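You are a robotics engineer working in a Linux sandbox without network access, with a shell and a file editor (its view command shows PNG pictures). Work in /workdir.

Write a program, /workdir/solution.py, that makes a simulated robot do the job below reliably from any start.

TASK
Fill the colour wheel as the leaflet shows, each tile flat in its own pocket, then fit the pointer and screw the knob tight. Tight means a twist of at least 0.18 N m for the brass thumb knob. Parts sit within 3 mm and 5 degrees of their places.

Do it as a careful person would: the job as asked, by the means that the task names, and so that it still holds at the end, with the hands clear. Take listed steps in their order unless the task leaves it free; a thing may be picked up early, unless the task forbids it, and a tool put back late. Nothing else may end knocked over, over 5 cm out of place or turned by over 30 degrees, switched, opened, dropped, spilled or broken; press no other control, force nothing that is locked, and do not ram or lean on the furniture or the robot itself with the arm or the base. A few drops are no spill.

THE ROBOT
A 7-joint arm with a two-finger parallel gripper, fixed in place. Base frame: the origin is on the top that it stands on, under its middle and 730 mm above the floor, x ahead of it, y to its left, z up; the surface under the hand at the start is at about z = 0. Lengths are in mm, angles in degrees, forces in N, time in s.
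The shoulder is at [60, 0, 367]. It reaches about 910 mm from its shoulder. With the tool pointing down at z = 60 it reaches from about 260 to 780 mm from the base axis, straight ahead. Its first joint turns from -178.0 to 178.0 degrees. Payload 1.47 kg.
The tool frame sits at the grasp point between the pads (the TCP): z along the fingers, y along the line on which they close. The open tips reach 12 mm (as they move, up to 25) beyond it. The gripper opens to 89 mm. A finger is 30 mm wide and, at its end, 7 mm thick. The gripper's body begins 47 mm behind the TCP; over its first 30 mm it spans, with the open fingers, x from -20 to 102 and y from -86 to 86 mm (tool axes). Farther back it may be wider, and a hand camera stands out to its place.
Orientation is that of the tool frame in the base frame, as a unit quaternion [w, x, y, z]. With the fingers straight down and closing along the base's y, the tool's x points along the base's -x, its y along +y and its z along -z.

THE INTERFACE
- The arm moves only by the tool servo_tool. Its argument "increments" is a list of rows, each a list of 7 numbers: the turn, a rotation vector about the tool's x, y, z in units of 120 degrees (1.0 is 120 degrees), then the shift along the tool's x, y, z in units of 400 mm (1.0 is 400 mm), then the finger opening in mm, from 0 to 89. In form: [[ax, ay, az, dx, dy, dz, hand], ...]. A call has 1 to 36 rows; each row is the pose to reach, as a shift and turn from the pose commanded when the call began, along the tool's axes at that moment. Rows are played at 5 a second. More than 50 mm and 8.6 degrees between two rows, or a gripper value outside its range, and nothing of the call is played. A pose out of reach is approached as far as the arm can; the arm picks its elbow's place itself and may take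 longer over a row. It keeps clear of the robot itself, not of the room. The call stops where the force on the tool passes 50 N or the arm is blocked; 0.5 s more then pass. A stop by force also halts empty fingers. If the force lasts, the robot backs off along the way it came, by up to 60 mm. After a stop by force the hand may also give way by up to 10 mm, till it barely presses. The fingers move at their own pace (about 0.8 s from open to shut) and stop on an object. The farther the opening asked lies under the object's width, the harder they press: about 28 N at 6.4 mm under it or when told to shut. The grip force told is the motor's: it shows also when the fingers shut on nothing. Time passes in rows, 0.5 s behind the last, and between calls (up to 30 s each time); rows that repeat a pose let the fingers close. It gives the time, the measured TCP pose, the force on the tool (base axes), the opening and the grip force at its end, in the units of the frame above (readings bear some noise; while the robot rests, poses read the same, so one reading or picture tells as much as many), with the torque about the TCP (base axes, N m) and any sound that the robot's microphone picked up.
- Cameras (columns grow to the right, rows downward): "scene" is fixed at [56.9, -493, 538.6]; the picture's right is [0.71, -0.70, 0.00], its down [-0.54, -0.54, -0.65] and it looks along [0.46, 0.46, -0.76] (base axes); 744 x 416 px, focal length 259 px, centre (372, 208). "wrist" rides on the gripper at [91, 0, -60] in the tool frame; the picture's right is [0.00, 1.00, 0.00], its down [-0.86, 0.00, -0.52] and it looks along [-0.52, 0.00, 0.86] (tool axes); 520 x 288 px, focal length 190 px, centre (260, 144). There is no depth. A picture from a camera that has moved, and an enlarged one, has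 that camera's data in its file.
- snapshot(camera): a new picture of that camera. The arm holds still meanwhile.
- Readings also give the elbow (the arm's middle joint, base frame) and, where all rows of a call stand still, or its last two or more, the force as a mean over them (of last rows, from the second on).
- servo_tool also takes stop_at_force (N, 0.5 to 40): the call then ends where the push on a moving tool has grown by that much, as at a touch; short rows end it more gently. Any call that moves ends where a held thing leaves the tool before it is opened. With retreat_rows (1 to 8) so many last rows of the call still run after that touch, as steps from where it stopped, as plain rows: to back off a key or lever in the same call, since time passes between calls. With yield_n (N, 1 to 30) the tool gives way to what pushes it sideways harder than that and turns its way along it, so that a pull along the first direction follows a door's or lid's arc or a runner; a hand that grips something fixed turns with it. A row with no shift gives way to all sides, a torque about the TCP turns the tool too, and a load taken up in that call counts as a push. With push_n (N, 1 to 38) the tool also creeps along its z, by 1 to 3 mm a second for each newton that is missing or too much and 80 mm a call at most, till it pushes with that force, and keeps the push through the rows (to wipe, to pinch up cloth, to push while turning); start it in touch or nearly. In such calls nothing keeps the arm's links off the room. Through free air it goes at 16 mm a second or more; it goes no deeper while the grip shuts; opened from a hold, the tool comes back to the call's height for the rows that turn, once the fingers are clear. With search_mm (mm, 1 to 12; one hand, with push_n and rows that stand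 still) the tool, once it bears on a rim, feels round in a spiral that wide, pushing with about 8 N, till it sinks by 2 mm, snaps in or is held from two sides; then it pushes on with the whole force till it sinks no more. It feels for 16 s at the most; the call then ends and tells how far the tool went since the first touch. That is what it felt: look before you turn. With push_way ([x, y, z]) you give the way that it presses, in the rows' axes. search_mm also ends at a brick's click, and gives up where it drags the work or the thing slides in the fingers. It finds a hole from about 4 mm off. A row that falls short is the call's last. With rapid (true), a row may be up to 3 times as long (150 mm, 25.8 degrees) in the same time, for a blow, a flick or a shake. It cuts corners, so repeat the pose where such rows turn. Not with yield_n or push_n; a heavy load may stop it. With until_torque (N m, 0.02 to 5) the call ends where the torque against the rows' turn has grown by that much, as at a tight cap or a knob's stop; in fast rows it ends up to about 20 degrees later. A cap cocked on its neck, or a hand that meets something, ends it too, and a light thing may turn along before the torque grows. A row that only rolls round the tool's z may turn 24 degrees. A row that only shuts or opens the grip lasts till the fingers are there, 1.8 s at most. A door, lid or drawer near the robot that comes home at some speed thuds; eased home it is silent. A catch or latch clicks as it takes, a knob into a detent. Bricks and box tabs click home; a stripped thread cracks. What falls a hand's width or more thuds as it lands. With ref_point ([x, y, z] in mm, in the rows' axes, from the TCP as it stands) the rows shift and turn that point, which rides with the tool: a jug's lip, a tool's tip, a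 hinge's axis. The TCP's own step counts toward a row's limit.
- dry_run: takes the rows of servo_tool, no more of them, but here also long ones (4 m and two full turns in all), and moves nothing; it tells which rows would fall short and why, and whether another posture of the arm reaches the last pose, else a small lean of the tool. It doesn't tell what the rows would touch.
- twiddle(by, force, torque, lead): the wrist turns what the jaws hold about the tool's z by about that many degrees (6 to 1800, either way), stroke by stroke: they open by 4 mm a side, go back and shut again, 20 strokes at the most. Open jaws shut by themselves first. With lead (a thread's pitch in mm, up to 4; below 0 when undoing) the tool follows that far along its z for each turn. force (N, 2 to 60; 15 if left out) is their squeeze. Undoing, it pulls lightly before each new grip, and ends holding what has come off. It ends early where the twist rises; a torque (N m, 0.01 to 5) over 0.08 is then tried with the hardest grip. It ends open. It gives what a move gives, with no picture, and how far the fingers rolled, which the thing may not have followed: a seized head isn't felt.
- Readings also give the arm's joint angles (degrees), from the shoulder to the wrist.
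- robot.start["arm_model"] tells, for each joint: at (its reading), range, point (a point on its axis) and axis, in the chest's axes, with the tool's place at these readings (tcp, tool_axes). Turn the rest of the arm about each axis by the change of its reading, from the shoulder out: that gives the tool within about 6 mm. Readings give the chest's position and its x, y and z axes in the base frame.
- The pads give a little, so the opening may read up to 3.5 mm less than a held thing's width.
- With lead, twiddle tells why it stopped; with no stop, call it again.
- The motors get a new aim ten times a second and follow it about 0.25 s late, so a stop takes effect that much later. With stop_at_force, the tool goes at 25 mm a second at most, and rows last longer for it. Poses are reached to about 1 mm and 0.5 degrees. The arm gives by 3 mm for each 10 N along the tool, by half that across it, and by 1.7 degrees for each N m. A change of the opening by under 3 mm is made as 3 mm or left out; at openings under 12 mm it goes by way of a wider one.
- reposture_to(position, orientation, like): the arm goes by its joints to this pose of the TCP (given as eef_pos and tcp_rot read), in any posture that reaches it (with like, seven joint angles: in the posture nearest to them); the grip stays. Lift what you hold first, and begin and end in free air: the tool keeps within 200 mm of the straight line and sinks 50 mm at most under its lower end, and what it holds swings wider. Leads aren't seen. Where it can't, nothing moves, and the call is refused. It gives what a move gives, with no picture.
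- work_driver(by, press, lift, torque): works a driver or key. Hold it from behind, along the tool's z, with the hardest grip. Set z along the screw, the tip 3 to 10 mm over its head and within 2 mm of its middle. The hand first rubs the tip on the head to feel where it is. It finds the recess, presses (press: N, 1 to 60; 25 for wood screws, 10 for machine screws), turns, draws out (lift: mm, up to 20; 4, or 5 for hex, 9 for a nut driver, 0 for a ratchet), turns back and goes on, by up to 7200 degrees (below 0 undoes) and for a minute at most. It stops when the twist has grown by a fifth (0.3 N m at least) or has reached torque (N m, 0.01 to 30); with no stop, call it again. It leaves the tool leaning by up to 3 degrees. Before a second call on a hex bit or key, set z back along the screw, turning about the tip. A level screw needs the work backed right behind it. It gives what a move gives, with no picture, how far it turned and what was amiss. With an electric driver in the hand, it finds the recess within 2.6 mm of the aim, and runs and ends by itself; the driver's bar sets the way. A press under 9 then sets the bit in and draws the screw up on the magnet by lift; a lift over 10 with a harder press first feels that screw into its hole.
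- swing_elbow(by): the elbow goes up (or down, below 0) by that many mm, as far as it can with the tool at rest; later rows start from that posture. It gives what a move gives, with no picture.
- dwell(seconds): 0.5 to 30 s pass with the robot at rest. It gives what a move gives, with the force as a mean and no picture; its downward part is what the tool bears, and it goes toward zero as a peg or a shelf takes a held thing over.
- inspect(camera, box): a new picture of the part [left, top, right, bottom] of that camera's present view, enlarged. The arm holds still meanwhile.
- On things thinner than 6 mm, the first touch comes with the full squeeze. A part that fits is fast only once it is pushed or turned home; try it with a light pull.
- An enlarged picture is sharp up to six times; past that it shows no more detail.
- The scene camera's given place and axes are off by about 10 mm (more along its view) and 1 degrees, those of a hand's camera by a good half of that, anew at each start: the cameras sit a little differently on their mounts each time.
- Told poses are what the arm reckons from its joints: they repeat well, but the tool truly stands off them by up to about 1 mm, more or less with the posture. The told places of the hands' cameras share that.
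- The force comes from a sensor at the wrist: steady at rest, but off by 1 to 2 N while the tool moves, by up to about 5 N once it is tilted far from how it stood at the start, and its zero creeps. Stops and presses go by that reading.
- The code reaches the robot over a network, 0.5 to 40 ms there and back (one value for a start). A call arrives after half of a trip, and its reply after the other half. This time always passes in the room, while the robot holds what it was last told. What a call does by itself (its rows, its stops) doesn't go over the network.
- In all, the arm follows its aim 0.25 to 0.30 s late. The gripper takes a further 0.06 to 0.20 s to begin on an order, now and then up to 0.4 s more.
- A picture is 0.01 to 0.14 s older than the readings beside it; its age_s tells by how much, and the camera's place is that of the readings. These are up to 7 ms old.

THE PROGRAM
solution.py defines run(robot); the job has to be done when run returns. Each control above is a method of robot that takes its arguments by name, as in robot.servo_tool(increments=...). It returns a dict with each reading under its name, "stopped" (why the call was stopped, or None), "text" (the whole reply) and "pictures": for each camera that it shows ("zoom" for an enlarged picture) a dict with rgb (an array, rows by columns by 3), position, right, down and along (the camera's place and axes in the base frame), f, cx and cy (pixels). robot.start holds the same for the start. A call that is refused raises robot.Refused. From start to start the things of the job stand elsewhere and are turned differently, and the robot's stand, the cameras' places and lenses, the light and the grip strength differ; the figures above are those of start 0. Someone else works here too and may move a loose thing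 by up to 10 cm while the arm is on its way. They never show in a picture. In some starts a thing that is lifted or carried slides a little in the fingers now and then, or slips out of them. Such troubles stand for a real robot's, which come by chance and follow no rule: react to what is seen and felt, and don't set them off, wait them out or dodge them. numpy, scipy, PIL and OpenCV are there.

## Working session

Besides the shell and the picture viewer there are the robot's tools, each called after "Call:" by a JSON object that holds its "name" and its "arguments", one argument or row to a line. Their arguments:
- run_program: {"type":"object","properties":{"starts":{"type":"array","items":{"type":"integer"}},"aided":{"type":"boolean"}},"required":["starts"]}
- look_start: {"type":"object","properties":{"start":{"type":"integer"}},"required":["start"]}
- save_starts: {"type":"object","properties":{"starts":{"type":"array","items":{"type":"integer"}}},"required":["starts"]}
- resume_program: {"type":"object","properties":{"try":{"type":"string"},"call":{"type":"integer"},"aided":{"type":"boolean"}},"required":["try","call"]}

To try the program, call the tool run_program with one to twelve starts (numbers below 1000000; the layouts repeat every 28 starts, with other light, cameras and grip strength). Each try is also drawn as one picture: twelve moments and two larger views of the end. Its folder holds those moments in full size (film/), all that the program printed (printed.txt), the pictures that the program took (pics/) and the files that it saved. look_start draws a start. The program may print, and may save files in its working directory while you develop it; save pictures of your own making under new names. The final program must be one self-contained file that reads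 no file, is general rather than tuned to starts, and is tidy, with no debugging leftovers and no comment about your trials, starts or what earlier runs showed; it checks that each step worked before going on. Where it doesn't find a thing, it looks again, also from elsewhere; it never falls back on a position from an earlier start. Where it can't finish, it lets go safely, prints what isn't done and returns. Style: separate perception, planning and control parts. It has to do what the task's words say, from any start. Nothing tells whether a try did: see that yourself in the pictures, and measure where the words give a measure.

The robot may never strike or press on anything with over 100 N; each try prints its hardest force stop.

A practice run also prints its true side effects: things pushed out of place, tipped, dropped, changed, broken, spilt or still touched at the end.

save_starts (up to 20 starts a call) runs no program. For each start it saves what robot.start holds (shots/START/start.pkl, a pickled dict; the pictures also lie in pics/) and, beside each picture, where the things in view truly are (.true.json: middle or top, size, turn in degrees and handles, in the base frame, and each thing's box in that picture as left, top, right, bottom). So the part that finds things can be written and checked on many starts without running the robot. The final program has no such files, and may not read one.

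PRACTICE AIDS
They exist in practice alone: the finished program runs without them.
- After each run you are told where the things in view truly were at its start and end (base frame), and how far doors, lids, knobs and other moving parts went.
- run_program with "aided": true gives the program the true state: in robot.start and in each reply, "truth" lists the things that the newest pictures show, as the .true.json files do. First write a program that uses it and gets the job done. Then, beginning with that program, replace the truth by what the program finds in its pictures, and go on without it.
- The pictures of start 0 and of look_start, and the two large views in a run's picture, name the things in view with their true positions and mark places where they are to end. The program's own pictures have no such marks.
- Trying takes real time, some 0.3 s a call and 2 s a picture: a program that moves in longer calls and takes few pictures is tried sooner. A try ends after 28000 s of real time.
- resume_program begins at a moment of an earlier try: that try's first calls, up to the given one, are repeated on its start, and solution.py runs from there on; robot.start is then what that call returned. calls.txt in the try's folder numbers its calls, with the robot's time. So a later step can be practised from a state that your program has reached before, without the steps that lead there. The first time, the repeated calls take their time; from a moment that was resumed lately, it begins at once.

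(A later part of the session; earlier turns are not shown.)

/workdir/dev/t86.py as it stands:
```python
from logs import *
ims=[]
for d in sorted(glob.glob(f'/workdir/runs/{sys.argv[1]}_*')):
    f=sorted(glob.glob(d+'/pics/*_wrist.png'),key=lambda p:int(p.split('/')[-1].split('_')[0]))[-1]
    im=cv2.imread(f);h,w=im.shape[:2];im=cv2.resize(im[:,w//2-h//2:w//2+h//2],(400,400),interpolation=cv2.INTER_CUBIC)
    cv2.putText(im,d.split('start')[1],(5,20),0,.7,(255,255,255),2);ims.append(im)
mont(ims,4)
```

Call:
{"name": "run_program", "arguments": {
  "starts": [120,121,122,123,124,125,126,127,128,129,130,131]
}}

```text
start 120: the program ran to its end; ended at 1196 s after 596 calls; force stops 0; side effects: none; picture: runs/033_start120/film.png
truly, at the start (base frame, mm): colour wheel base middle [358.0, -78.0, 51.0], turned -135.0 degrees; yellow tile middle [556.0, 308.0, 25.0], turned -137.0 degrees; yellow orange tile middle [145.0, -311.0, 25.0], turned -105.0 degrees; orange tile middle [465.0, 329.0, 13.0], turned -101.0 degrees; red orange tile middle [717.0, 239.0, 13.0], turned 137.0 degrees; red tile middle [468.0, 87.0, 25.0], turned -134.0 degrees; red violet tile middle [193.0, -187.0, 25.0], turned -121.0 degrees; violet tile middle [370.0, 194.0, 22.0], turned -150.0 degrees; blue violet tile middle [615.0, 228.0, 25.0], turned 131.0 degrees; blue tile middle [537.0, 155.0, 25.0], turned -121.0 degrees; blue green tile middle [14.0, -369.0, 22.0], turned 134.0 degrees; yellow green tile middle [105.0, -426.0, 25.0], turned 94.0 degrees; yellow tint tile middle [243.0, -436.0, 25.0], turned -24.0 degrees; orange tint tile middle [524.0, 30.0, 25.0], turned -148.0 degrees; violet tint tile middle [608.0, 108.0, 25.0], turned 64.0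 degrees; blue tint tile middle [301.0, 124.0, 22.0], turned -131.0 degrees
truly, at the end (base frame, mm): colour wheel base middle [356.0, -78.0, 51.0], turned -135.0 degrees; yellow tile middle [428.0, -150.0, 47.0], turned -135.0 degrees; yellow orange tile middle [381.0, -177.0, 47.0], turned -166.0 degrees; orange tile middle [329.0, -176.0, 47.0], turned 165.0 degrees; red orange tile middle [283.0, -150.0, 47.0], turned 135.0 degrees; red tile middle [257.0, -104.0, 47.0], turned 104.0 degrees; red violet tile middle [257.0, -52.0, 47.0], turned 75.0 degrees; violet tile middle [284.0, -7.0, 47.0], turned 45.0 degrees; blue violet tile middle [330.0, 20.0, 47.0], turned 15.0 degrees; blue tile middle [383.0, 20.0, 47.0], turned -15.0 degrees; blue green tile middle [428.0, -7.0, 47.0], turned -45.0 degrees; green tile middle [455.0, -52.0, 47.0], turned -75.0 degrees; yellow green tile middle [454.0, -105.0, 47.0], turned -106.0 degrees; yellow tint tile middle [389.0, -112.0, 47.0], turned -136.0 degrees; orange tint tile middle [343.0, -124.0, 47.0], turned 165.0 degrees; red tint tile middle [310.0, -90.0, 47.0], turned 105.0 degrees
88 setback: the yellow is no longer where it was
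596 done: the wheel is full, the pointer on, the knob tight
596 calls 597 real 1402 cpu 147

start 121: the program ran to its end; ended at 1242 s after 631 calls; force stops 0; side effects: none; picture: runs/033_start121/film.png
truly, at the start (base frame, mm): colour wheel base middle [470.0, 32.0, 51.0], turned -135.0 degrees; yellow tile middle [480.0, 315.0, 19.0], turned 36.0 degrees; yellow orange tile middle [288.0, -262.0, 25.0], turned 2.0 degrees; orange tile middle [573.0, 439.0, 13.0], turned -113.0 degrees; red orange tile middle [812.0, 325.0, 22.0], turned 59.0 degrees; red tile middle [581.0, 197.0, 25.0], turned -134.0 degrees; red violet tile middle [365.0, -345.0, 19.0], turned 118.0 degrees; violet tile middle [594.0, 328.0, 25.0], turned -49.0 degrees; blue violet tile middle [715.0, 332.0, 25.0], turned -132.0 degrees; blue tile middle [649.0, 266.0, 25.0], turned -121.0 degrees; blue green tile middle [133.0, -262.0, 23.0], turned 56.0 degrees; green tile middle [111.0, -155.0, 25.0], turned -145.0 degrees; yellow green tile middle [203.0, -314.0, 25.0], turned -106.0 degrees; yellow tint tile middle [234.0, -143.0, 25.0], turned -148.0 degrees; orange tint tile middle [636.0, 141.0, 25.0], turned -148.0 degrees; red tint tile middle [176.0, -84.0, 25.0], turned -135.0 degrees
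truly, at the end (base frame, mm): colour wheel base middle [470.0, 32.0, 51.0], turned -135.0 degrees; yellow tile middle [543.0, -40.0, 47.0], turned -135.0 degrees; yellow orange tile middle [497.0, -67.0, 47.0], turned -165.0 degrees; orange tile middle [444.0, -66.0, 47.0], turned 165.0 degrees; red orange tile middle [398.0, -40.0, 47.0], turned 135.0 degrees; red tile middle [372.0, 5.0, 47.0], turned 105.0 degrees; red violet tile middle [371.0, 58.0, 47.0], turned 75.0 degrees; violet tile middle [399.0, 104.0, 47.0], turned 45.0 degrees; blue violet tile middle [444.0, 131.0, 47.0], turned 15.0 degrees; blue tile middle [497.0, 130.0, 47.0], turned -15.0 degrees; blue green tile middle [542.0, 104.0, 47.0], turned -45.0 degrees; green tile middle [569.0, 58.0, 47.0], turned -75.0 degrees; yellow green tile middle [569.0, 5.0, 47.0], turned -105.0 degrees; yellow tint tile middle [504.0, -2.0, 47.0], turned -136.0 degrees; orange tint tile middle [458.0, -13.0, 47.0], turned 165.0 degrees; red tint tile middle [425.0, 20.0, 47.0], turned 105.0 degrees
396 setback: the yellow tint is no longer where it was
631 done: the wheel is full, the pointer on, the knob tight
631 calls 632 real 1494 cpu 159

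start 122: the program ran to its end; ended at 1343 s after 662 calls; force stops 0; side effects: none; picture: runs/033_start122/film.png
truly, at the start (base frame, mm): colour wheel base middle [310.0, 255.0, 51.0], turned -90.0 degrees; yellow tile middle [195.0, 551.0, 25.0], turned 172.0 degrees; yellow orange tile middle [373.0, -75.0, 25.0], turned 170.0 degrees; orange tile middle [117.0, 630.0, 19.0], turned -89.0 degrees; red orange tile middle [273.0, 731.0, 13.0], turned -72.0 degrees; red tile middle [271.0, 450.0, 25.0], turned -88.0 degrees; red violet tile middle [434.0, -166.0, 25.0], turned -90.0 degrees; violet tile middle [101.0, 300.0, 13.0], turned -87.0 degrees; blue violet tile middle [271.0, 641.0, 25.0], turned -87.0 degrees; blue tile middle [271.0, 547.0, 25.0], turned -76.0 degrees; blue green tile middle [271.0, -131.0, 25.0], turned -98.0 degrees; green tile middle [188.0, -131.0, 25.0], turned -99.0 degrees; yellow green tile middle [457.0, -83.0, 25.0], turned -115.0 degrees; yellow tint tile middle [266.0, -35.0, 25.0], turned -103.0 degrees; orange tint tile middle [350.0, 450.0, 25.0], turned -103.0 degrees; red tint tile middle [184.0, -35.0, 25.0], turned -90.0 degrees
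truly, at the end (base frame, mm): colour wheel base middle [310.0, 252.0, 51.0], turned -90.0 degrees; yellow tile middle [413.0, 253.0, 47.0], turned -90.0 degrees; yellow orange tile middle [398.0, 202.0, 47.0], turned -120.0 degrees; orange tile middle [361.0, 165.0, 47.0], turned -150.0 degrees; red orange tile middle [310.0, 150.0, 47.0], turned 180.0 degrees; red tile middle [259.0, 164.0, 47.0], turned 149.0 degrees; red violet tile middle [222.0, 201.0, 47.0], turned 120.0 degrees; violet tile middle [209.0, 252.0, 47.0], turned 90.0 degrees; blue violet tile middle [223.0, 303.0, 47.0], turned 60.0 degrees; blue tile middle [260.0, 341.0, 47.0], turned 30.0 degrees; blue green tile middle [311.0, 354.0, 47.0], turned 0.0 degrees; green tile middle [362.0, 340.0, 47.0], turned -30.0 degrees; yellow green tile middle [398.0, 303.0, 47.0], turned -60.0 degrees; yellow tint tile middle [357.0, 253.0, 47.0], turned -90.0 degrees; orange tint tile middle [334.0, 212.0, 47.0], turned -150.0 degrees; red tint tile middle [287.0, 212.0, 47.0], turned 150.0 degrees
299 setback: a move ended early: stopped in row 19: the held thing left the tool; the commanded pose is now the measured one
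312 setback: no clear way to [176. 528.  70.]
316 setback: no clear way to [176. 528.  70.]
320 setback: no clear way to [176. 528.  71.]
324 setback: no clear way to [176. 528.  70.]
662 done: the wheel is full, the pointer on, the knob tight
662 calls 663 real 1599 cpu 194

start 123: the program ran to its end; ended at 1330 s after 675 calls; force stops 0; side effects: none; picture: runs/033_start123/film.png
truly, at the start (base frame, mm): colour wheel base middle [310.0, 155.0, 51.0], turned -90.0 degrees; yellow tile middle [88.0, 322.0, 13.0], turned 110.0 degrees; yellow orange tile middle [450.0, -74.0, 25.0], turned -137.0 degrees; orange tile middle [189.0, 437.0, 25.0], turned 21.0 degrees; red orange tile middle [279.0, 636.0, 13.0], turned -67.0 degrees; red tile middle [419.0, 601.0, 23.0], turned 16.0 degrees; red violet tile middle [271.0, -38.0, 25.0], turned -76.0 degrees; violet tile middle [96.0, 498.0, 13.0], turned 139.0 degrees; blue violet tile middle [297.0, 539.0, 25.0], turned -11.0 degrees; blue tile middle [273.0, 456.0, 25.0], turned 67.0 degrees; blue green tile middle [355.0, -166.0, 25.0], turned -30.0 degrees; green tile middle [188.0, -231.0, 25.0], turned -99.0 degrees; yellow green tile middle [500.0, -174.0, 20.0], turned 128.0 degrees; yellow tint tile middle [266.0, -135.0, 25.0], turned -103.0 degrees; orange tint tile middle [350.0, 350.0, 25.0], turned -103.0 degrees; red tint tile middle [184.0, -135.0, 25.0], turned -90.0 degrees
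truly, at the end (base frame, mm): colour wheel base middle [310.0, 155.0, 51.0], turned -90.0 degrees; yellow tile middle [412.0, 155.0, 47.0], turned -91.0 degrees; yellow orange tile middle [398.0, 104.0, 47.0], turned -121.0 degrees; orange tile middle [360.0, 67.0, 47.0], turned -150.0 degrees; red orange tile middle [310.0, 53.0, 47.0], turned 180.0 degrees; red tile middle [259.0, 67.0, 47.0], turned 150.0 degrees; red violet tile middle [221.0, 105.0, 47.0], turned 120.0 degrees; violet tile middle [208.0, 156.0, 47.0], turned 90.0 degrees; blue violet tile middle [221.0, 207.0, 47.0], turned 60.0 degrees; blue tile middle [259.0, 244.0, 47.0], turned 30.0 degrees; blue green tile middle [310.0, 258.0, 47.0], turned 0.0 degrees; green tile middle [361.0, 243.0, 47.0], turned -30.0 degrees; yellow green tile middle [397.0, 206.0, 47.0], turned -60.0 degrees; yellow tint tile middle [357.0, 155.0, 47.0], turned -91.0 degrees; orange tint tile middle [333.0, 114.0, 47.0], turned -150.0 degrees; red tint tile middle [286.0, 114.0, 47.0], turned 150.0 degrees
534 setback: the pointer does not sit right
675 done: the wheel is full, the pointer on, the knob tight
675 calls 676 real 1556 cpu 166

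start 124: the program ran to its end; ended at 1348 s after 670 calls; force stops 0; side effects: none; picture: runs/033_start124/film.png
truly, at the start (base frame, mm): colour wheel base middle [310.0, 255.0, 51.0], turned -90.0 degrees; yellow tile middle [103.0, 346.0, 13.0], turned 27.0 degrees; yellow orange tile middle [456.0, -118.0, 25.0], turned -117.0 degrees; orange tile middle [91.0, 598.0, 13.0], turned -67.0 degrees; red orange tile middle [305.0, 732.0, 13.0], turned -70.0 degrees; red tile middle [271.0, 450.0, 25.0], turned -88.0 degrees; red violet tile middle [271.0, 62.0, 25.0], turned -76.0 degrees; violet tile middle [88.0, 475.0, 13.0], turned -178.0 degrees; blue violet tile middle [271.0, 641.0, 25.0], turned -87.0 degrees; blue tile middle [271.0, 547.0, 25.0], turned -76.0 degrees; blue green tile middle [368.0, -159.0, 25.0], turned -64.0 degrees; green tile middle [188.0, -131.0, 25.0], turned -99.0 degrees; yellow green tile middle [363.0, -49.0, 25.0], turned -149.0 degrees; yellow tint tile middle [266.0, -35.0, 25.0], turned -103.0 degrees; orange tint tile middle [350.0, 450.0, 25.0], turned -103.0 degrees; red tint tile middle [184.0, -35.0, 25.0], turned -90.0 degrees
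truly, at the end (base frame, mm): colour wheel base middle [310.0, 254.0, 51.0], turned -90.0 degrees; yellow tile middle [412.0, 254.0, 47.0], turned -90.0 degrees; yellow orange tile middle [398.0, 203.0, 47.0], turned -121.0 degrees; orange tile middle [361.0, 167.0, 47.0], turned -150.0 degrees; red orange tile middle [310.0, 152.0, 47.0], turned -180.0 degrees; red tile middle [259.0, 166.0, 47.0], turned 150.0 degrees; red violet tile middle [221.0, 203.0, 47.0], turned 119.0 degrees; violet tile middle [208.0, 254.0, 47.0], turned 90.0 degrees; blue violet tile middle [222.0, 305.0, 47.0], turned 60.0 degrees; blue tile middle [259.0, 343.0, 47.0], turned 30.0 degrees; blue green tile middle [310.0, 356.0, 47.0], turned 0.0 degrees; green tile middle [361.0, 343.0, 47.0], turned -30.0 degrees; yellow green tile middle [398.0, 306.0, 47.0], turned -60.0 degrees; yellow tint tile middle [357.0, 254.0, 47.0], turned -90.0 degrees; orange tint tile middle [333.0, 214.0, 47.0], turned -150.0 degrees; red tint tile middle [286.0, 214.0, 47.0], turned 150.0 degrees
325 setback: a move ended early: stopped in row 1: the arm was blocked (arm near the robot's body); the commanded pose is now the measured one
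546 REFUSED reposture_to it found no way there; nothing moved
670 done: the wheel is full, the pointer on, the knob tight
670 calls 671 real 1607 cpu 166

start 125: the program ran to its end; ended at 1303 s after 639 calls; force stops 0; side effects: none; picture: runs/033_start125/film.png
truly, at the start (base frame, mm): colour wheel base middle [470.0, 32.0, 51.0], turned -135.0 degrees; yellow tile middle [527.0, 319.0, 25.0], turned -11.0 degrees; yellow orange tile middle [280.0, -214.0, 25.0], turned -50.0 degrees; orange tile middle [430.0, 289.0, 13.0], turned 34.0 degrees; red orange tile middle [784.0, 305.0, 25.0], turned -57.0 degrees; red tile middle [581.0, 197.0, 25.0], turned -134.0 degrees; red violet tile middle [306.0, -77.0, 25.0], turned -121.0 degrees; violet tile middle [628.0, 425.0, 25.0], turned 96.0 degrees; blue violet tile middle [772.0, 398.0, 13.0], turned 47.0 degrees; blue tile middle [649.0, 266.0, 25.0], turned -121.0 degrees; blue green tile middle [152.0, -296.0, 20.0], turned -41.0 degrees; green tile middle [111.0, -155.0, 25.0], turned -145.0 degrees; yellow green tile middle [276.0, -359.0, 25.0], turned -97.0 degrees; yellow tint tile middle [234.0, -143.0, 25.0], turned -148.0 degrees; orange tint tile middle [645.0, 137.0, 25.0], turned -8.0 degrees; red tint tile middle [176.0, -84.0, 25.0], turned -135.0 degrees
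truly, at the end (base frame, mm): colour wheel base middle [468.0, 31.0, 51.0], turned -135.0 degrees; yellow tile middle [541.0, -41.0, 47.0], turned -135.0 degrees; yellow orange tile middle [494.0, -68.0, 47.0], turned -165.0 degrees; orange tile middle [442.0, -68.0, 47.0], turned 165.0 degrees; red orange tile middle [396.0, -41.0, 47.0], turned 135.0 degrees; red tile middle [370.0, 5.0, 47.0], turned 105.0 degrees; red violet tile middle [370.0, 58.0, 47.0], turned 74.0 degrees; violet tile middle [396.0, 103.0, 47.0], turned 45.0 degrees; blue violet tile middle [442.0, 129.0, 47.0], turned 15.0 degrees; blue tile middle [495.0, 129.0, 47.0], turned -15.0 degrees; blue green tile middle [541.0, 102.0, 47.0], turned -45.0 degrees; green tile middle [567.0, 57.0, 47.0], turned -75.0 degrees; yellow green tile middle [567.0, 4.0, 47.0], turned -105.0 degrees; yellow tint tile middle [502.0, -2.0, 47.0], turned -135.0 degrees; orange tint tile middle [456.0, -15.0, 47.0], turned 165.0 degrees; red tint tile middle [423.0, 19.0, 47.0], turned 105.0 degrees
28 a place was out of view: a move ended early: fell short
223 setback: it is unclear how the red orange sits in the fingers
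226 REFUSED reposture_to it found no way there; nothing moved
639 done: the wheel is full, the pointer on, the knob tight
639 calls 640 real 1529 cpu 164

start 126: the program ran to its end; ended at 1272 s after 657 calls; force stops 0; side effects: none; picture: runs/033_start126/film.png
truly, at the start (base frame, mm): colour wheel base middle [404.0, -41.0, 51.0], turned -135.0 degrees; yellow tile middle [447.0, 290.0, 18.0], turned -168.0 degrees; yellow orange tile middle [258.0, -337.0, 25.0], turned 127.0 degrees; orange tile middle [606.0, 320.0, 25.0], turned 21.0 degrees; red orange tile middle [711.0, 165.0, 25.0], turned 60.0 degrees; red tile middle [644.0, 125.0, 25.0], turned -49.0 degrees; red violet tile middle [238.0, -149.0, 25.0], turned -122.0 degrees; violet tile middle [378.0, 214.0, 19.0], turned -28.0 degrees; blue violet tile middle [721.0, 309.0, 13.0], turned -127.0 degrees; blue tile middle [656.0, 233.0, 25.0], turned 111.0 degrees; blue green tile middle [82.0, -335.0, 25.0], turned -2.0 degrees; green tile middle [43.0, -225.0, 25.0], turned -145.0 degrees; yellow green tile middle [196.0, -423.0, 25.0], turned 20.0 degrees; yellow tint tile middle [166.0, -214.0, 25.0], turned -148.0 degrees; orange tint tile middle [548.0, 162.0, 25.0], turned -123.0 degrees; red tint tile middle [108.0, -154.0, 25.0], turned -135.0 degrees
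truly, at the end (base frame, mm): colour wheel base middle [402.0, -42.0, 51.0], turned -135.0 degrees; yellow tile middle [474.0, -115.0, 47.0], turned -135.0 degrees; yellow orange tile middle [428.0, -141.0, 47.0], turned -165.0 degrees; orange tile middle [375.0, -141.0, 47.0], turned 165.0 degrees; red orange tile middle [329.0, -114.0, 47.0], turned 135.0 degrees; red tile middle [304.0, -68.0, 47.0], turned 105.0 degrees; red violet tile middle [303.0, -15.0, 47.0], turned 74.0 degrees; violet tile middle [330.0, 30.0, 47.0], turned 44.0 degrees; blue violet tile middle [376.0, 56.0, 47.0], turned 15.0 degrees; blue tile middle [429.0, 56.0, 47.0], turned -16.0 degrees; blue green tile middle [474.0, 29.0, 47.0], turned -46.0 degrees; green tile middle [501.0, -16.0, 47.0], turned -75.0 degrees; yellow green tile middle [500.0, -69.0, 47.0], turned -106.0 degrees; yellow tint tile middle [435.0, -76.0, 47.0], turned -135.0 degrees; orange tint tile middle [389.0, -87.0, 47.0], turned 165.0 degrees; red tint tile middle [356.0, -54.0, 47.0], turned 105.0 degrees
657 done: the wheel is full, the pointer on, the knob tight
657 calls 658 real 1502 cpu 161

start 127: the program ran to its end; ended at 1298 s after 677 calls; force stops 0; side effects: none; picture: runs/033_start127/film.png
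truly, at the start (base frame, mm): colour wheel base middle [435.0, -4.0, 51.0], turned -135.0 degrees; yellow tile middle [482.0, 222.0, 25.0], turned -55.0 degrees; yellow orange tile middle [295.0, -336.0, 25.0], turned -171.0 degrees; orange tile middle [566.0, 425.0, 13.0], turned 76.0 degrees; red orange tile middle [699.0, 201.0, 25.0], turned 33.0 degrees; red tile middle [545.0, 162.0, 25.0], turned -134.0 degrees; red violet tile middle [239.0, -259.0, 25.0], turned -178.0 degrees; violet tile middle [361.0, 212.0, 18.0], turned 88.0 degrees; blue violet tile middle [680.0, 297.0, 25.0], turned -132.0 degrees; blue tile middle [613.0, 230.0, 25.0], turned -121.0 degrees; blue green tile middle [139.0, -349.0, 21.0], turned -156.0 degrees; green tile middle [75.0, -190.0, 25.0], turned -145.0 degrees; yellow green tile middle [204.0, -409.0, 21.0], turned -39.0 degrees; yellow tint tile middle [199.0, -178.0, 25.0], turned -148.0 degrees; orange tint tile middle [628.0, 123.0, 25.0], turned -112.0 degrees; red tint tile middle [301.0, 150.0, 13.0], turned 98.0 degrees
truly, at the end (base frame, mm): colour wheel base middle [434.0, -4.0, 51.0], turned -135.0 degrees; yellow tile middle [506.0, -76.0, 47.0], turned -135.0 degrees; yellow orange tile middle [460.0, -102.0, 47.0], turned -165.0 degrees; orange tile middle [407.0, -102.0, 47.0], turned 165.0 degrees; red orange tile middle [362.0, -75.0, 47.0], turned 135.0 degrees; red tile middle [335.0, -31.0, 47.0], turned 105.0 degrees; red violet tile middle [335.0, 22.0, 47.0], turned 75.0 degrees; violet tile middle [362.0, 68.0, 47.0], turned 44.0 degrees; blue violet tile middle [408.0, 95.0, 47.0], turned 15.0 degrees; blue tile middle [460.0, 95.0, 47.0], turned -15.0 degrees; blue green tile middle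 [506.0, 68.0, 47.0], turned -45.0 degrees; green tile middle [532.0, 22.0, 47.0], turned -75.0 degrees; yellow green tile middle [532.0, -30.0, 47.0], turned -106.0 degrees; yellow tint tile middle [468.0, -37.0, 47.0], turned -136.0 degrees; orange tint tile middle [422.0, -49.0, 47.0], turned 165.0 degrees; red tint tile middle [388.0, -16.0, 47.0], turned 105.0 degrees
270 setback: a move ended early: stopped in row 21: the held thing left the tool; the commanded pose is now the measured one
677 done: the wheel is full, the pointer on, the knob tight
677 calls 678 real 1562 cpu 167

start 128: the program ran to its end; ended at 1256 s after 638 calls; force stops 0; side effects: none; picture: runs/033_start128/film.png
truly, at the start (base frame, mm): colour wheel base middle [310.0, 255.0, 51.0], turned -90.0 degrees; yellow tile middle [177.0, 537.0, 25.0], turned -27.0 degrees; yellow orange tile middle [447.0, -85.0, 25.0], turned 117.0 degrees; orange tile middle [140.0, 688.0, 25.0], turned -155.0 degrees; red orange tile middle [418.0, 715.0, 19.0], turned -93.0 degrees; red tile middle [271.0, 450.0, 25.0], turned -88.0 degrees; red violet tile middle [271.0, 62.0, 25.0], turned -76.0 degrees; violet tile middle [124.0, 350.0, 22.0], turned 175.0 degrees; blue violet tile middle [271.0, 641.0, 25.0], turned -87.0 degrees; blue tile middle [293.0, 560.0, 25.0], turned 23.0 degrees; blue green tile middle [271.0, -131.0, 25.0], turned -98.0 degrees; green tile middle [188.0, -131.0, 25.0], turned -99.0 degrees; yellow green tile middle [370.0, -204.0, 19.0], turned 73.0 degrees; yellow tint tile middle [266.0, -35.0, 25.0], turned -103.0 degrees; orange tint tile middle [350.0, 450.0, 25.0], turned -103.0 degrees; red tint tile middle [184.0, -35.0, 25.0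], turned -90.0 degrees
truly, at the end (base frame, mm): colour wheel base middle [310.0, 254.0, 51.0], turned -90.0 degrees; yellow tile middle [412.0, 254.0, 47.0], turned -90.0 degrees; yellow orange tile middle [397.0, 203.0, 47.0], turned -120.0 degrees; orange tile middle [361.0, 165.0, 47.0], turned -149.0 degrees; red orange tile middle [310.0, 152.0, 47.0], turned 180.0 degrees; red tile middle [259.0, 166.0, 47.0], turned 150.0 degrees; red violet tile middle [221.0, 203.0, 47.0], turned 120.0 degrees; violet tile middle [208.0, 254.0, 47.0], turned 90.0 degrees; blue violet tile middle [221.0, 305.0, 47.0], turned 60.0 degrees; blue tile middle [259.0, 342.0, 47.0], turned 30.0 degrees; blue green tile middle [310.0, 355.0, 47.0], turned 0.0 degrees; green tile middle [360.0, 342.0, 47.0], turned -30.0 degrees; yellow green tile middle [398.0, 305.0, 47.0], turned -60.0 degrees; yellow tint tile middle [357.0, 254.0, 47.0], turned -90.0 degrees; orange tint tile middle [333.0, 213.0, 47.0], turned -150.0 degrees; red tint tile middle [286.0, 213.0, 47.0], turned 150.0 degrees
638 done: the wheel is full, the pointer on, the knob tight
638 calls 639 real 1483 cpu 152

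start 129: the program ran to its end; ended at 1345 s after 684 calls; force stops 0; side effects: none; picture: runs/033_start129/film.png
truly, at the start (base frame, mm): colour wheel base middle [364.0, -83.0, 51.0], turned -135.0 degrees; yellow tile middle [328.0, 201.0, 13.0], turned 124.0 degrees; yellow orange tile middle [203.0, -426.0, 25.0], turned -107.0 degrees; orange tile middle [473.0, 330.0, 13.0], turned -2.0 degrees; red orange tile middle [695.0, 201.0, 25.0], turned 144.0 degrees; red tile middle [475.0, 83.0, 25.0], turned -133.0 degrees; red violet tile middle [200.0, -192.0, 25.0], turned -121.0 degrees; violet tile middle [475.0, 215.0, 25.0], turned -151.0 degrees; blue violet tile middle [609.0, 217.0, 25.0], turned -132.0 degrees; blue tile middle [543.0, 151.0, 25.0], turned -121.0 degrees; blue green tile middle [58.0, -344.0, 25.0], turned -31.0 degrees; green tile middle [5.0, -270.0, 25.0], turned -144.0 degrees; yellow green tile middle [87.0, -443.0, 21.0], turned -38.0 degrees; yellow tint tile middle [128.0, -258.0, 25.0], turned -148.0 degrees; orange tint tile middle [530.0, 26.0, 25.0], turned -148.0 degrees; red tint tile middle [70.0, -199.0, 25.0], turned -135.0 degrees
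truly, at the end (base frame, mm): colour wheel base middle [363.0, -85.0, 51.0], turned -135.0 degrees; yellow tile middle [435.0, -157.0, 47.0], turned -135.0 degrees; yellow orange tile middle [390.0, -184.0, 47.0], turned -165.0 degrees; orange tile middle [337.0, -183.0, 47.0], turned 165.0 degrees; red orange tile middle [292.0, -157.0, 47.0], turned 135.0 degrees; red tile middle [265.0, -111.0, 47.0], turned 105.0 degrees; red violet tile middle [265.0, -59.0, 47.0], turned 75.0 degrees; violet tile middle [291.0, -13.0, 47.0], turned 45.0 degrees; blue violet tile middle [336.0, 13.0, 47.0], turned 15.0 degrees; blue tile middle [389.0, 14.0, 47.0], turned -15.0 degrees; blue green tile middle [435.0, -13.0, 47.0], turned -45.0 degrees; green tile middle [461.0, -59.0, 47.0], turned -75.0 degrees; yellow green tile middle [462.0, -111.0, 47.0], turned -105.0 degrees; yellow tint tile middle [397.0, -118.0, 47.0], turned -135.0 degrees; orange tint tile middle [351.0, -131.0, 47.0], turned 165.0 degrees; red tint tile middle [317.0, -97.0, 47.0], turned 105.0 degrees
338 setback: the fingers met something on their way to the blue tint
684 done: the wheel is full, the pointer on, the knob tight
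684 calls 685 real 1611 cpu 176

start 130: the program ran to its end; ended at 1256 s after 623 calls; force stops 0; side effects: none; picture: runs/033_start130/film.png
truly, at the start (base frame, mm): colour wheel base middle [470.0, 32.0, 51.0], turned -135.0 degrees; yellow tile middle [606.0, 336.0, 25.0], turned 75.0 degrees; yellow orange tile middle [447.0, -199.0, 25.0], turned -53.0 degrees; orange tile middle [502.0, 303.0, 25.0], turned -46.0 degrees; red orange tile middle [801.0, 308.0, 25.0], turned 140.0 degrees; red tile middle [581.0, 197.0, 25.0], turned -134.0 degrees; red violet tile middle [306.0, -77.0, 25.0], turned -121.0 degrees; violet tile middle [539.0, 404.0, 13.0], turned -110.0 degrees; blue violet tile middle [715.0, 332.0, 25.0], turned -132.0 degrees; blue tile middle [649.0, 266.0, 25.0], turned -121.0 degrees; blue green tile middle [395.0, -259.0, 25.0], turned 167.0 degrees; green tile middle [111.0, -155.0, 25.0], turned -145.0 degrees; yellow green tile middle [290.0, -352.0, 25.0], turned 139.0 degrees; yellow tint tile middle [287.0, -195.0, 25.0], turned 44.0 degrees; orange tint tile middle [636.0, 141.0, 25.0], turned -148.0 degrees; red tint tile middle [176.0, -84.0, 25.0], turned -135.0 degrees
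truly, at the end (base frame, mm): colour wheel base middle [468.0, 31.0, 51.0], turned -135.0 degrees; yellow tile middle [540.0, -41.0, 47.0], turned -135.0 degrees; yellow orange tile middle [494.0, -67.0, 47.0], turned -165.0 degrees; orange tile middle [441.0, -67.0, 47.0], turned 165.0 degrees; red orange tile middle [395.0, -41.0, 47.0], turned 135.0 degrees; red tile middle [370.0, 5.0, 47.0], turned 105.0 degrees; red violet tile middle [369.0, 57.0, 47.0], turned 75.0 degrees; violet tile middle [395.0, 104.0, 47.0], turned 45.0 degrees; blue violet tile middle [441.0, 129.0, 47.0], turned 15.0 degrees; blue tile middle [494.0, 130.0, 47.0], turned -14.0 degrees; blue green tile middle [540.0, 104.0, 47.0], turned -44.0 degrees; green tile middle [566.0, 58.0, 47.0], turned -75.0 degrees; yellow green tile middle [566.0, 5.0, 47.0], turned -105.0 degrees; yellow tint tile middle [501.0, -2.0, 47.0], turned -135.0 degrees; orange tint tile middle [456.0, -14.0, 47.0], turned 165.0 degrees; red tint tile middle [422.0, 20.0, 47.0], turned 105.0 degrees
242 setback: what looks like the red orange does not have its outline
623 done: the wheel is full, the pointer on, the knob tight
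623 calls 624 real 1479 cpu 163

start 131: the program ran to its end; ended at 1338 s after 660 calls; force stops 0; side effects: none; picture: runs/033_start131/film.png
truly, at the start (base frame, mm): colour wheel base middle [310.0, 255.0, 51.0], turned -90.0 degrees; yellow tile middle [193.0, 629.0, 25.0], turned 94.0 degrees; yellow orange tile middle [367.0, -108.0, 25.0], turned -38.0 degrees; orange tile middle [95.0, 638.0, 13.0], turned 121.0 degrees; red orange tile middle [412.0, 704.0, 22.0], turned -21.0 degrees; red tile middle [271.0, 450.0, 25.0], turned -88.0 degrees; red violet tile middle [271.0, 62.0, 25.0], turned -76.0 degrees; violet tile middle [128.0, 455.0, 23.0], turned 52.0 degrees; blue violet tile middle [277.0, 711.0, 20.0], turned 152.0 degrees; blue tile middle [271.0, 547.0, 25.0], turned -76.0 degrees; blue green tile middle [271.0, -131.0, 25.0], turned -98.0 degrees; green tile middle [188.0, -131.0, 25.0], turned -99.0 degrees; yellow green tile middle [479.0, -53.0, 25.0], turned -127.0 degrees; yellow tint tile middle [266.0, -35.0, 25.0], turned -103.0 degrees; orange tint tile middle [350.0, 450.0, 25.0], turned -103.0 degrees; red tint tile middle [184.0, -35.0, 25.0], turned -90.0 degrees
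truly, at the end (base frame, mm): colour wheel base middle [310.0, 255.0, 51.0], turned -90.0 degrees; yellow tile middle [413.0, 255.0, 47.0], turned -90.0 degrees; yellow orange tile middle [399.0, 204.0, 47.0], turned -120.0 degrees; orange tile middle [361.0, 167.0, 47.0], turned -150.0 degrees; red orange tile middle [310.0, 153.0, 47.0], turned -180.0 degrees; red tile middle [260.0, 166.0, 47.0], turned 150.0 degrees; red violet tile middle [222.0, 204.0, 47.0], turned 120.0 degrees; violet tile middle [209.0, 255.0, 47.0], turned 89.0 degrees; blue violet tile middle [223.0, 306.0, 47.0], turned 60.0 degrees; blue tile middle [260.0, 343.0, 47.0], turned 30.0 degrees; blue green tile middle [311.0, 356.0, 47.0], turned 0.0 degrees; green tile middle [361.0, 343.0, 47.0], turned -30.0 degrees; yellow green tile middle [399.0, 306.0, 47.0], turned -60.0 degrees; yellow tint tile middle [357.0, 255.0, 47.0], turned -90.0 degrees; orange tint tile middle [334.0, 214.0, 47.0], turned -150.0 degrees; red tint tile middle [287.0, 214.0, 47.0], turned 150.0 degrees
137 setback: the violet is no longer where it was
660 done: the wheel is full, the pointer on, the knob tight
660 calls 661 real 1583 cpu 156
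```

```bash
cd /workdir/dev && python t86.py 033 && ls /workdir/runs | tail -30; wc -l src/*
```

```text
031_start106
031_start107
031_start108
031_start111
031_start82
031_start99
032_start101
032_start109
032_start110
032_start111
032_start112
032_start113
032_start114
032_start115
032_start116
032_start117
032_start118
032_start119
033_start120
033_start121
033_start122
033_start123
033_start124
033_start125
033_start126
033_start127
033_start128
033_start129
033_start130
033_start131
    21 src/00_head.py
   111 src/10_geometry.py
   159 src/20_kit.py
   176 src/30_perception.py
   165 src/32_wheel.py
   232 src/34_parts.py
   154 src/36_close.py
   401 src/40_planning.py
    60 src/45_site.py
   129 src/50_control.py
   506 src/60_job.py
  2114 total
```

View /workdir/dev/a.png

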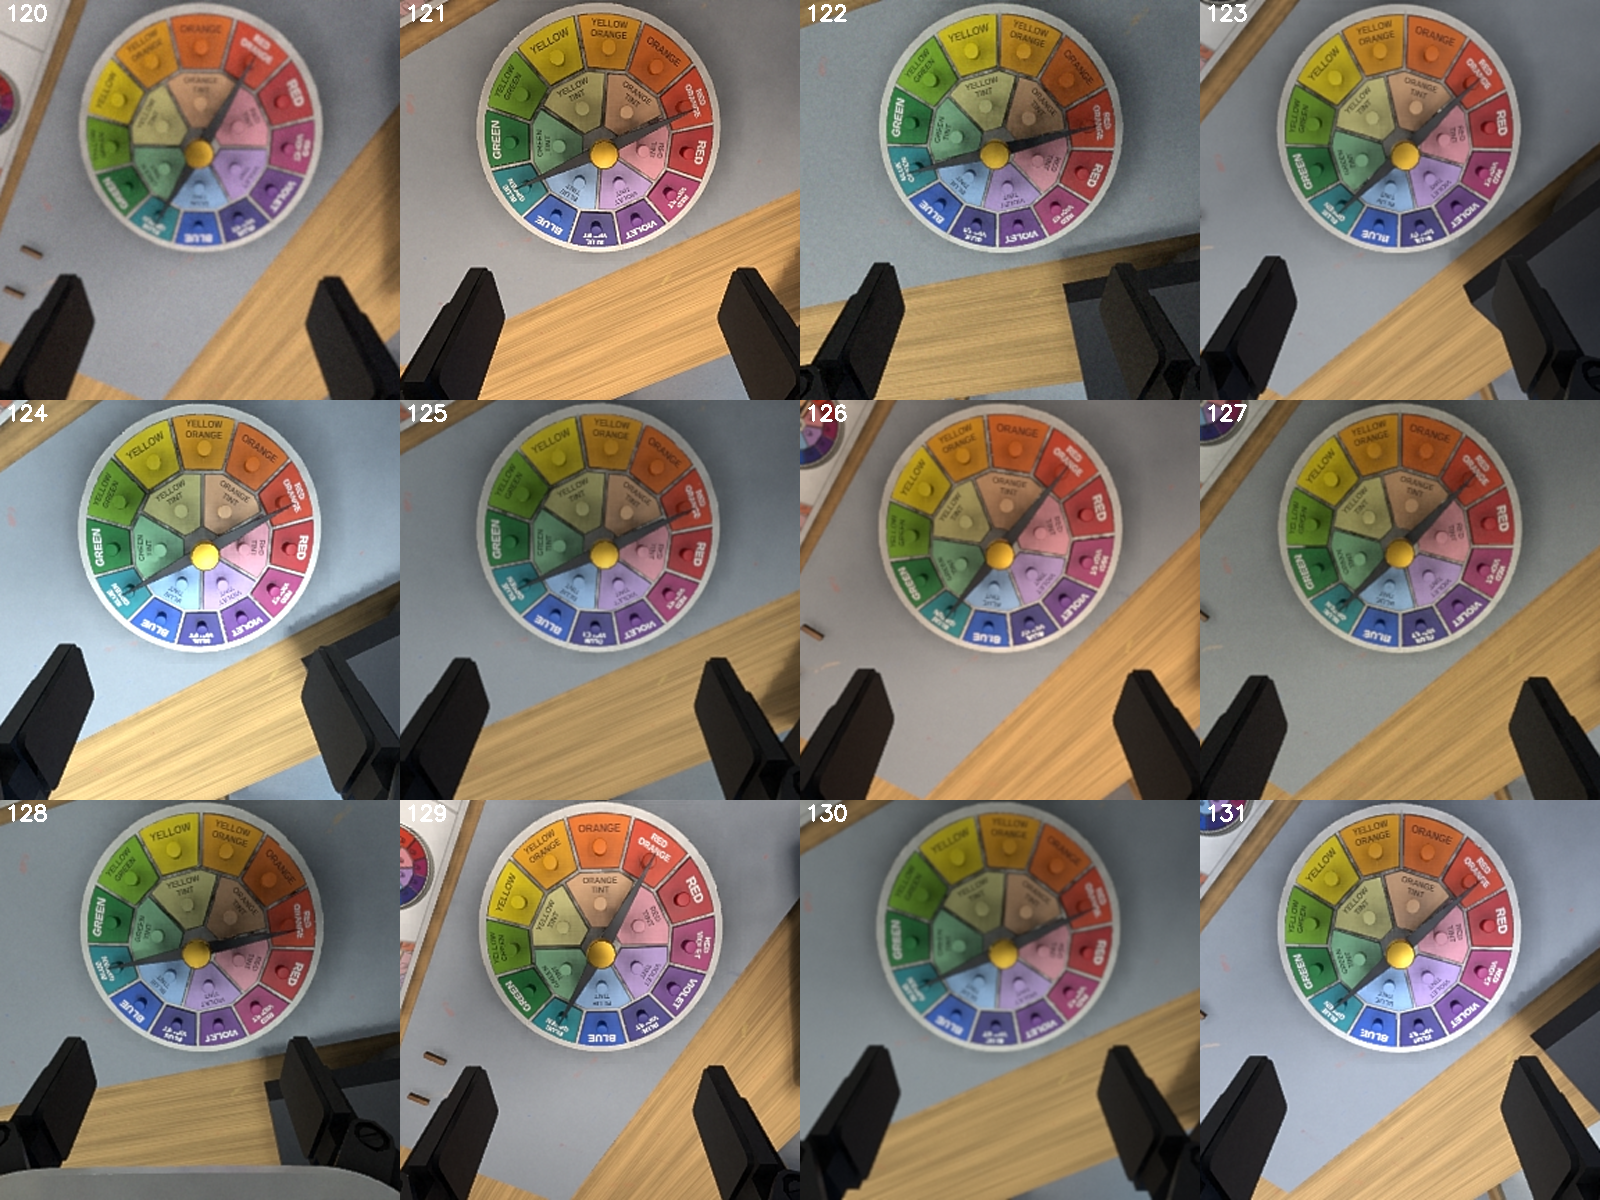

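```bash
cd /workdir/runs; for r in 033_start122; do grep -n "" $r/trace.txt | sed -n '1,400p' | grep -n -i -E "slip|no clear|setback|blocked" | head -30; done; ls 033_start122
```

```text
155:155:299 t588 PRINT setback: a move ended early: stopped in row 19: the held thing left the tool; the commanded pose is now the measured one
160:160:312 t604 PRINT setback: no clear way to [176. 528.  70.]
163:163:316 t618 PRINT setback: no clear way to [176. 528.  70.]
166:166:320 t632 PRINT setback: no clear way to [176. 528.  71.]
169:169:324 t647 PRINT setback: no clear way to [176. 528.  70.]
calls.txt
ck_101_green.pkl
ck_126_violet.pkl
ck_150_orange.pkl
ck_173_red_violet.pkl
ck_196_red_orange.pkl
ck_220_yellow_orange.pkl
ck_241_yellow_green.pkl
ck_264_blue_green.pkl
ck_290_blue_violet.pkl
ck_303_blue_violet.pkl
ck_312_blue_violet.pkl
ck_316_blue_violet.pkl
ck_320_blue_violet.pkl
ck_326_blue_violet.pkl
ck_364_blue_tint.pkl
ck_389_red_tint.pkl
ck_38_blue.pkl
ck_429_yellow_tint.pkl
ck_451_green_tint.pkl
ck_474_violet_tint.pkl
ck_495_orange_tint.pkl
ck_536_pointer.pkl
ck_570_knob.pkl
ck_594_thread.pkl
ck_59_red.pkl
ck_602_tighten.pkl
ck_80_yellow.pkl
film
film.png
log.pkl
notes.pkl
pics
printed.txt
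solution.py
trace.txt
```

```bash
cd /workdir/runs; sed -n '148,190p' 033_start122/trace.txt | cut -c1-260; echo; sed -n '296,330p' 033_start122/calls.txt | cut -c1-200
```

```text
290 t567  wheel [ 0.37 -0.21  0.39  0.17 -0.19  0.04] 0.98
290 t567  seated blue green [-0.19 -0.1  -0.1  -0.11 -0.21  0.33] 1.00
290 t567 FITTED blue green
294 t574 measure blue violet 2 [264.51 640.08  11.68] yaw 3.17 tilt 0.30 1.00
294 t574  grip blue violet w 14.00 swing 0 pitch 0.00 [ 72. 672.  48. -79.  -0.   0.] [ 61. 346.  70.  79.  -0.  -0.]
296 t579  pre [-0.48  1.72  0.38  0.12  0.02  0.01] 1.00
298 t583  picked 13.70 [ 0.1 -1.  -0.4]
299 t588 PRINT setback: a move ended early: stopped in row 19: the held thing left the tool; the commanded pose is now the measured one
303 t593  let go
306 t596  untwist [ 64.2 -13.3   2.  135.5   0.5  58.  -28.3]
312 t604 measure blue violet 2 [229.55 490.49  36.94] yaw -57.66 tilt 147.43 1.00
312 t604  grip blue violet w 8.00 swing 0 pitch 90.00 [ 74. 529.  50. -32. -57.  19.] STAGE
312 t604 PRINT setback: no clear way to [176. 528.  70.]
316 t618 measure blue violet 2 [229.26 490.17  36.72] yaw -57.72 tilt 147.69 1.00
316 t618  grip blue violet w 8.00 swing 0 pitch 90.00 [ 74. 528.  50. 148. -57.  20.] STAGE
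316 t618 PRINT setback: no clear way to [176. 528.  70.]
320 t632 measure blue violet 2 [229.46 489.71  36.9 ] yaw -57.71 tilt 146.88 1.00
320 t632  grip blue violet w 8.00 swing 0 pitch 90.00 [ 74. 528.  51. -32. -56.  19.] STAGE
320 t632 PRINT setback: no clear way to [176. 528.  71.]
324 t647 measure blue violet 2 [229.51 489.94  36.24] yaw -57.60 tilt 146.99 1.00
324 t647  grip blue violet w 8.00 swing 0 pitch 90.00 [ 74. 528.  50. 148. -56.  19.] STAGE
324 t647 PRINT setback: no clear way to [176. 528.  70.]
330 t662 measure blue violet 2 [229.82 490.47  36.92] yaw -57.59 tilt 147.42 1.00
330 t662  grip blue violet w 8.00 swing 24 pitch 114.00 [ 73. 536.  59. -46. -21.  26.] STAGE
332 t669  pre [-0.12  0.05  0.23 -0.09  0.06  0.01] 0.92
334 t673  picked 10.70 [ 1.1 -0.8  2.1]
334 t673  rest [231.41 495.72  28.81] tilt 35.00 [ 68. 537.  52.  29.  48.  27.]
341 t688  let go
347 t698 measure blue violet 2 [235.52 500.34  11.83] yaw -171.12 tilt 0.11 1.00
347 t698  grip blue violet w 14.00 swing 0 pitch 0.00 [ 71. 530.  48.  28.  -0.  -0.] [ 61. 346.  70.  -1.  -0.   0.]
349 t702  pre [ 0.27  0.04 -0.14 -0.08  0.05 -0.14] 0.99
351 t707  picked 13.70 [-0.1 -1.1 -0.2]
353 t710  held 1 [ 0.46  0.57 -0.01  0.17 -0.    0.55] 0.95
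353 t710  wheel [ 0.15 -0.35  0.52 -0.06 -0.14  0.06] 0.95
356 t714  held 1 [ 0.06 -0.3   0.03 -0.1   0.   -0.33] 0.92
356 t714  wheel [-0.11  0.27  0.45  0.11  0.02  0.23] 0.96
358 t719  touch blue violet [-0.08 -0.29 -0.78 -0.1   0.08  0.01] 13.70
362 t724  let go
364 t726  wheel [ 0.32 -0.34  0.48  0.05  0.03 -0.09] 0.94
364 t726  seated blue violet [ 0.01 -0.91  0.33 -1.55 -0.2  -0.08] 1.00
364 t726 FITTED blue violet
369 t734  untwist [  6.8 -13.4  -0.4 135.6  -0.1  57.9 -89.7]
371 t737 measure blue tint 2 [180.68  59.87  11.42] yaw 11.46 tilt 0.29 1.00

296 579.0 s inspect
297 581.7 s servo_tool
298 583.3 s servo_tool
299 587.8 s servo_tool
300 589.3 s servo_tool
301 590.5 s servo_tool
302 591.3 s servo_tool
303 592.6 s servo_tool
304 593.6 s servo_tool
305 594.8 s servo_tool
306 595.7 s reposture_to
307 597.6 s servo_tool
308 597.7 s snapshot
309 600.8 s servo_tool
310 600.8 s inspect
311 603.8 s servo_tool
312 603.9 s inspect
313 613.7 s servo_tool
314 613.8 s inspect
315 617.8 s servo_tool
316 617.8 s inspect
317 627.7 s servo_tool
318 627.8 s inspect
319 632.4 s servo_tool
320 632.4 s inspect
321 643.1 s servo_tool
322 643.1 s inspect
323 647.2 s servo_tool
324 647.2 s inspect
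325 655.0 s servo_tool
326 655.8 s servo_tool
327 658.8 s servo_tool
328 658.9 s inspect
329 662.2 s servo_tool
330 662.3 s inspect
```

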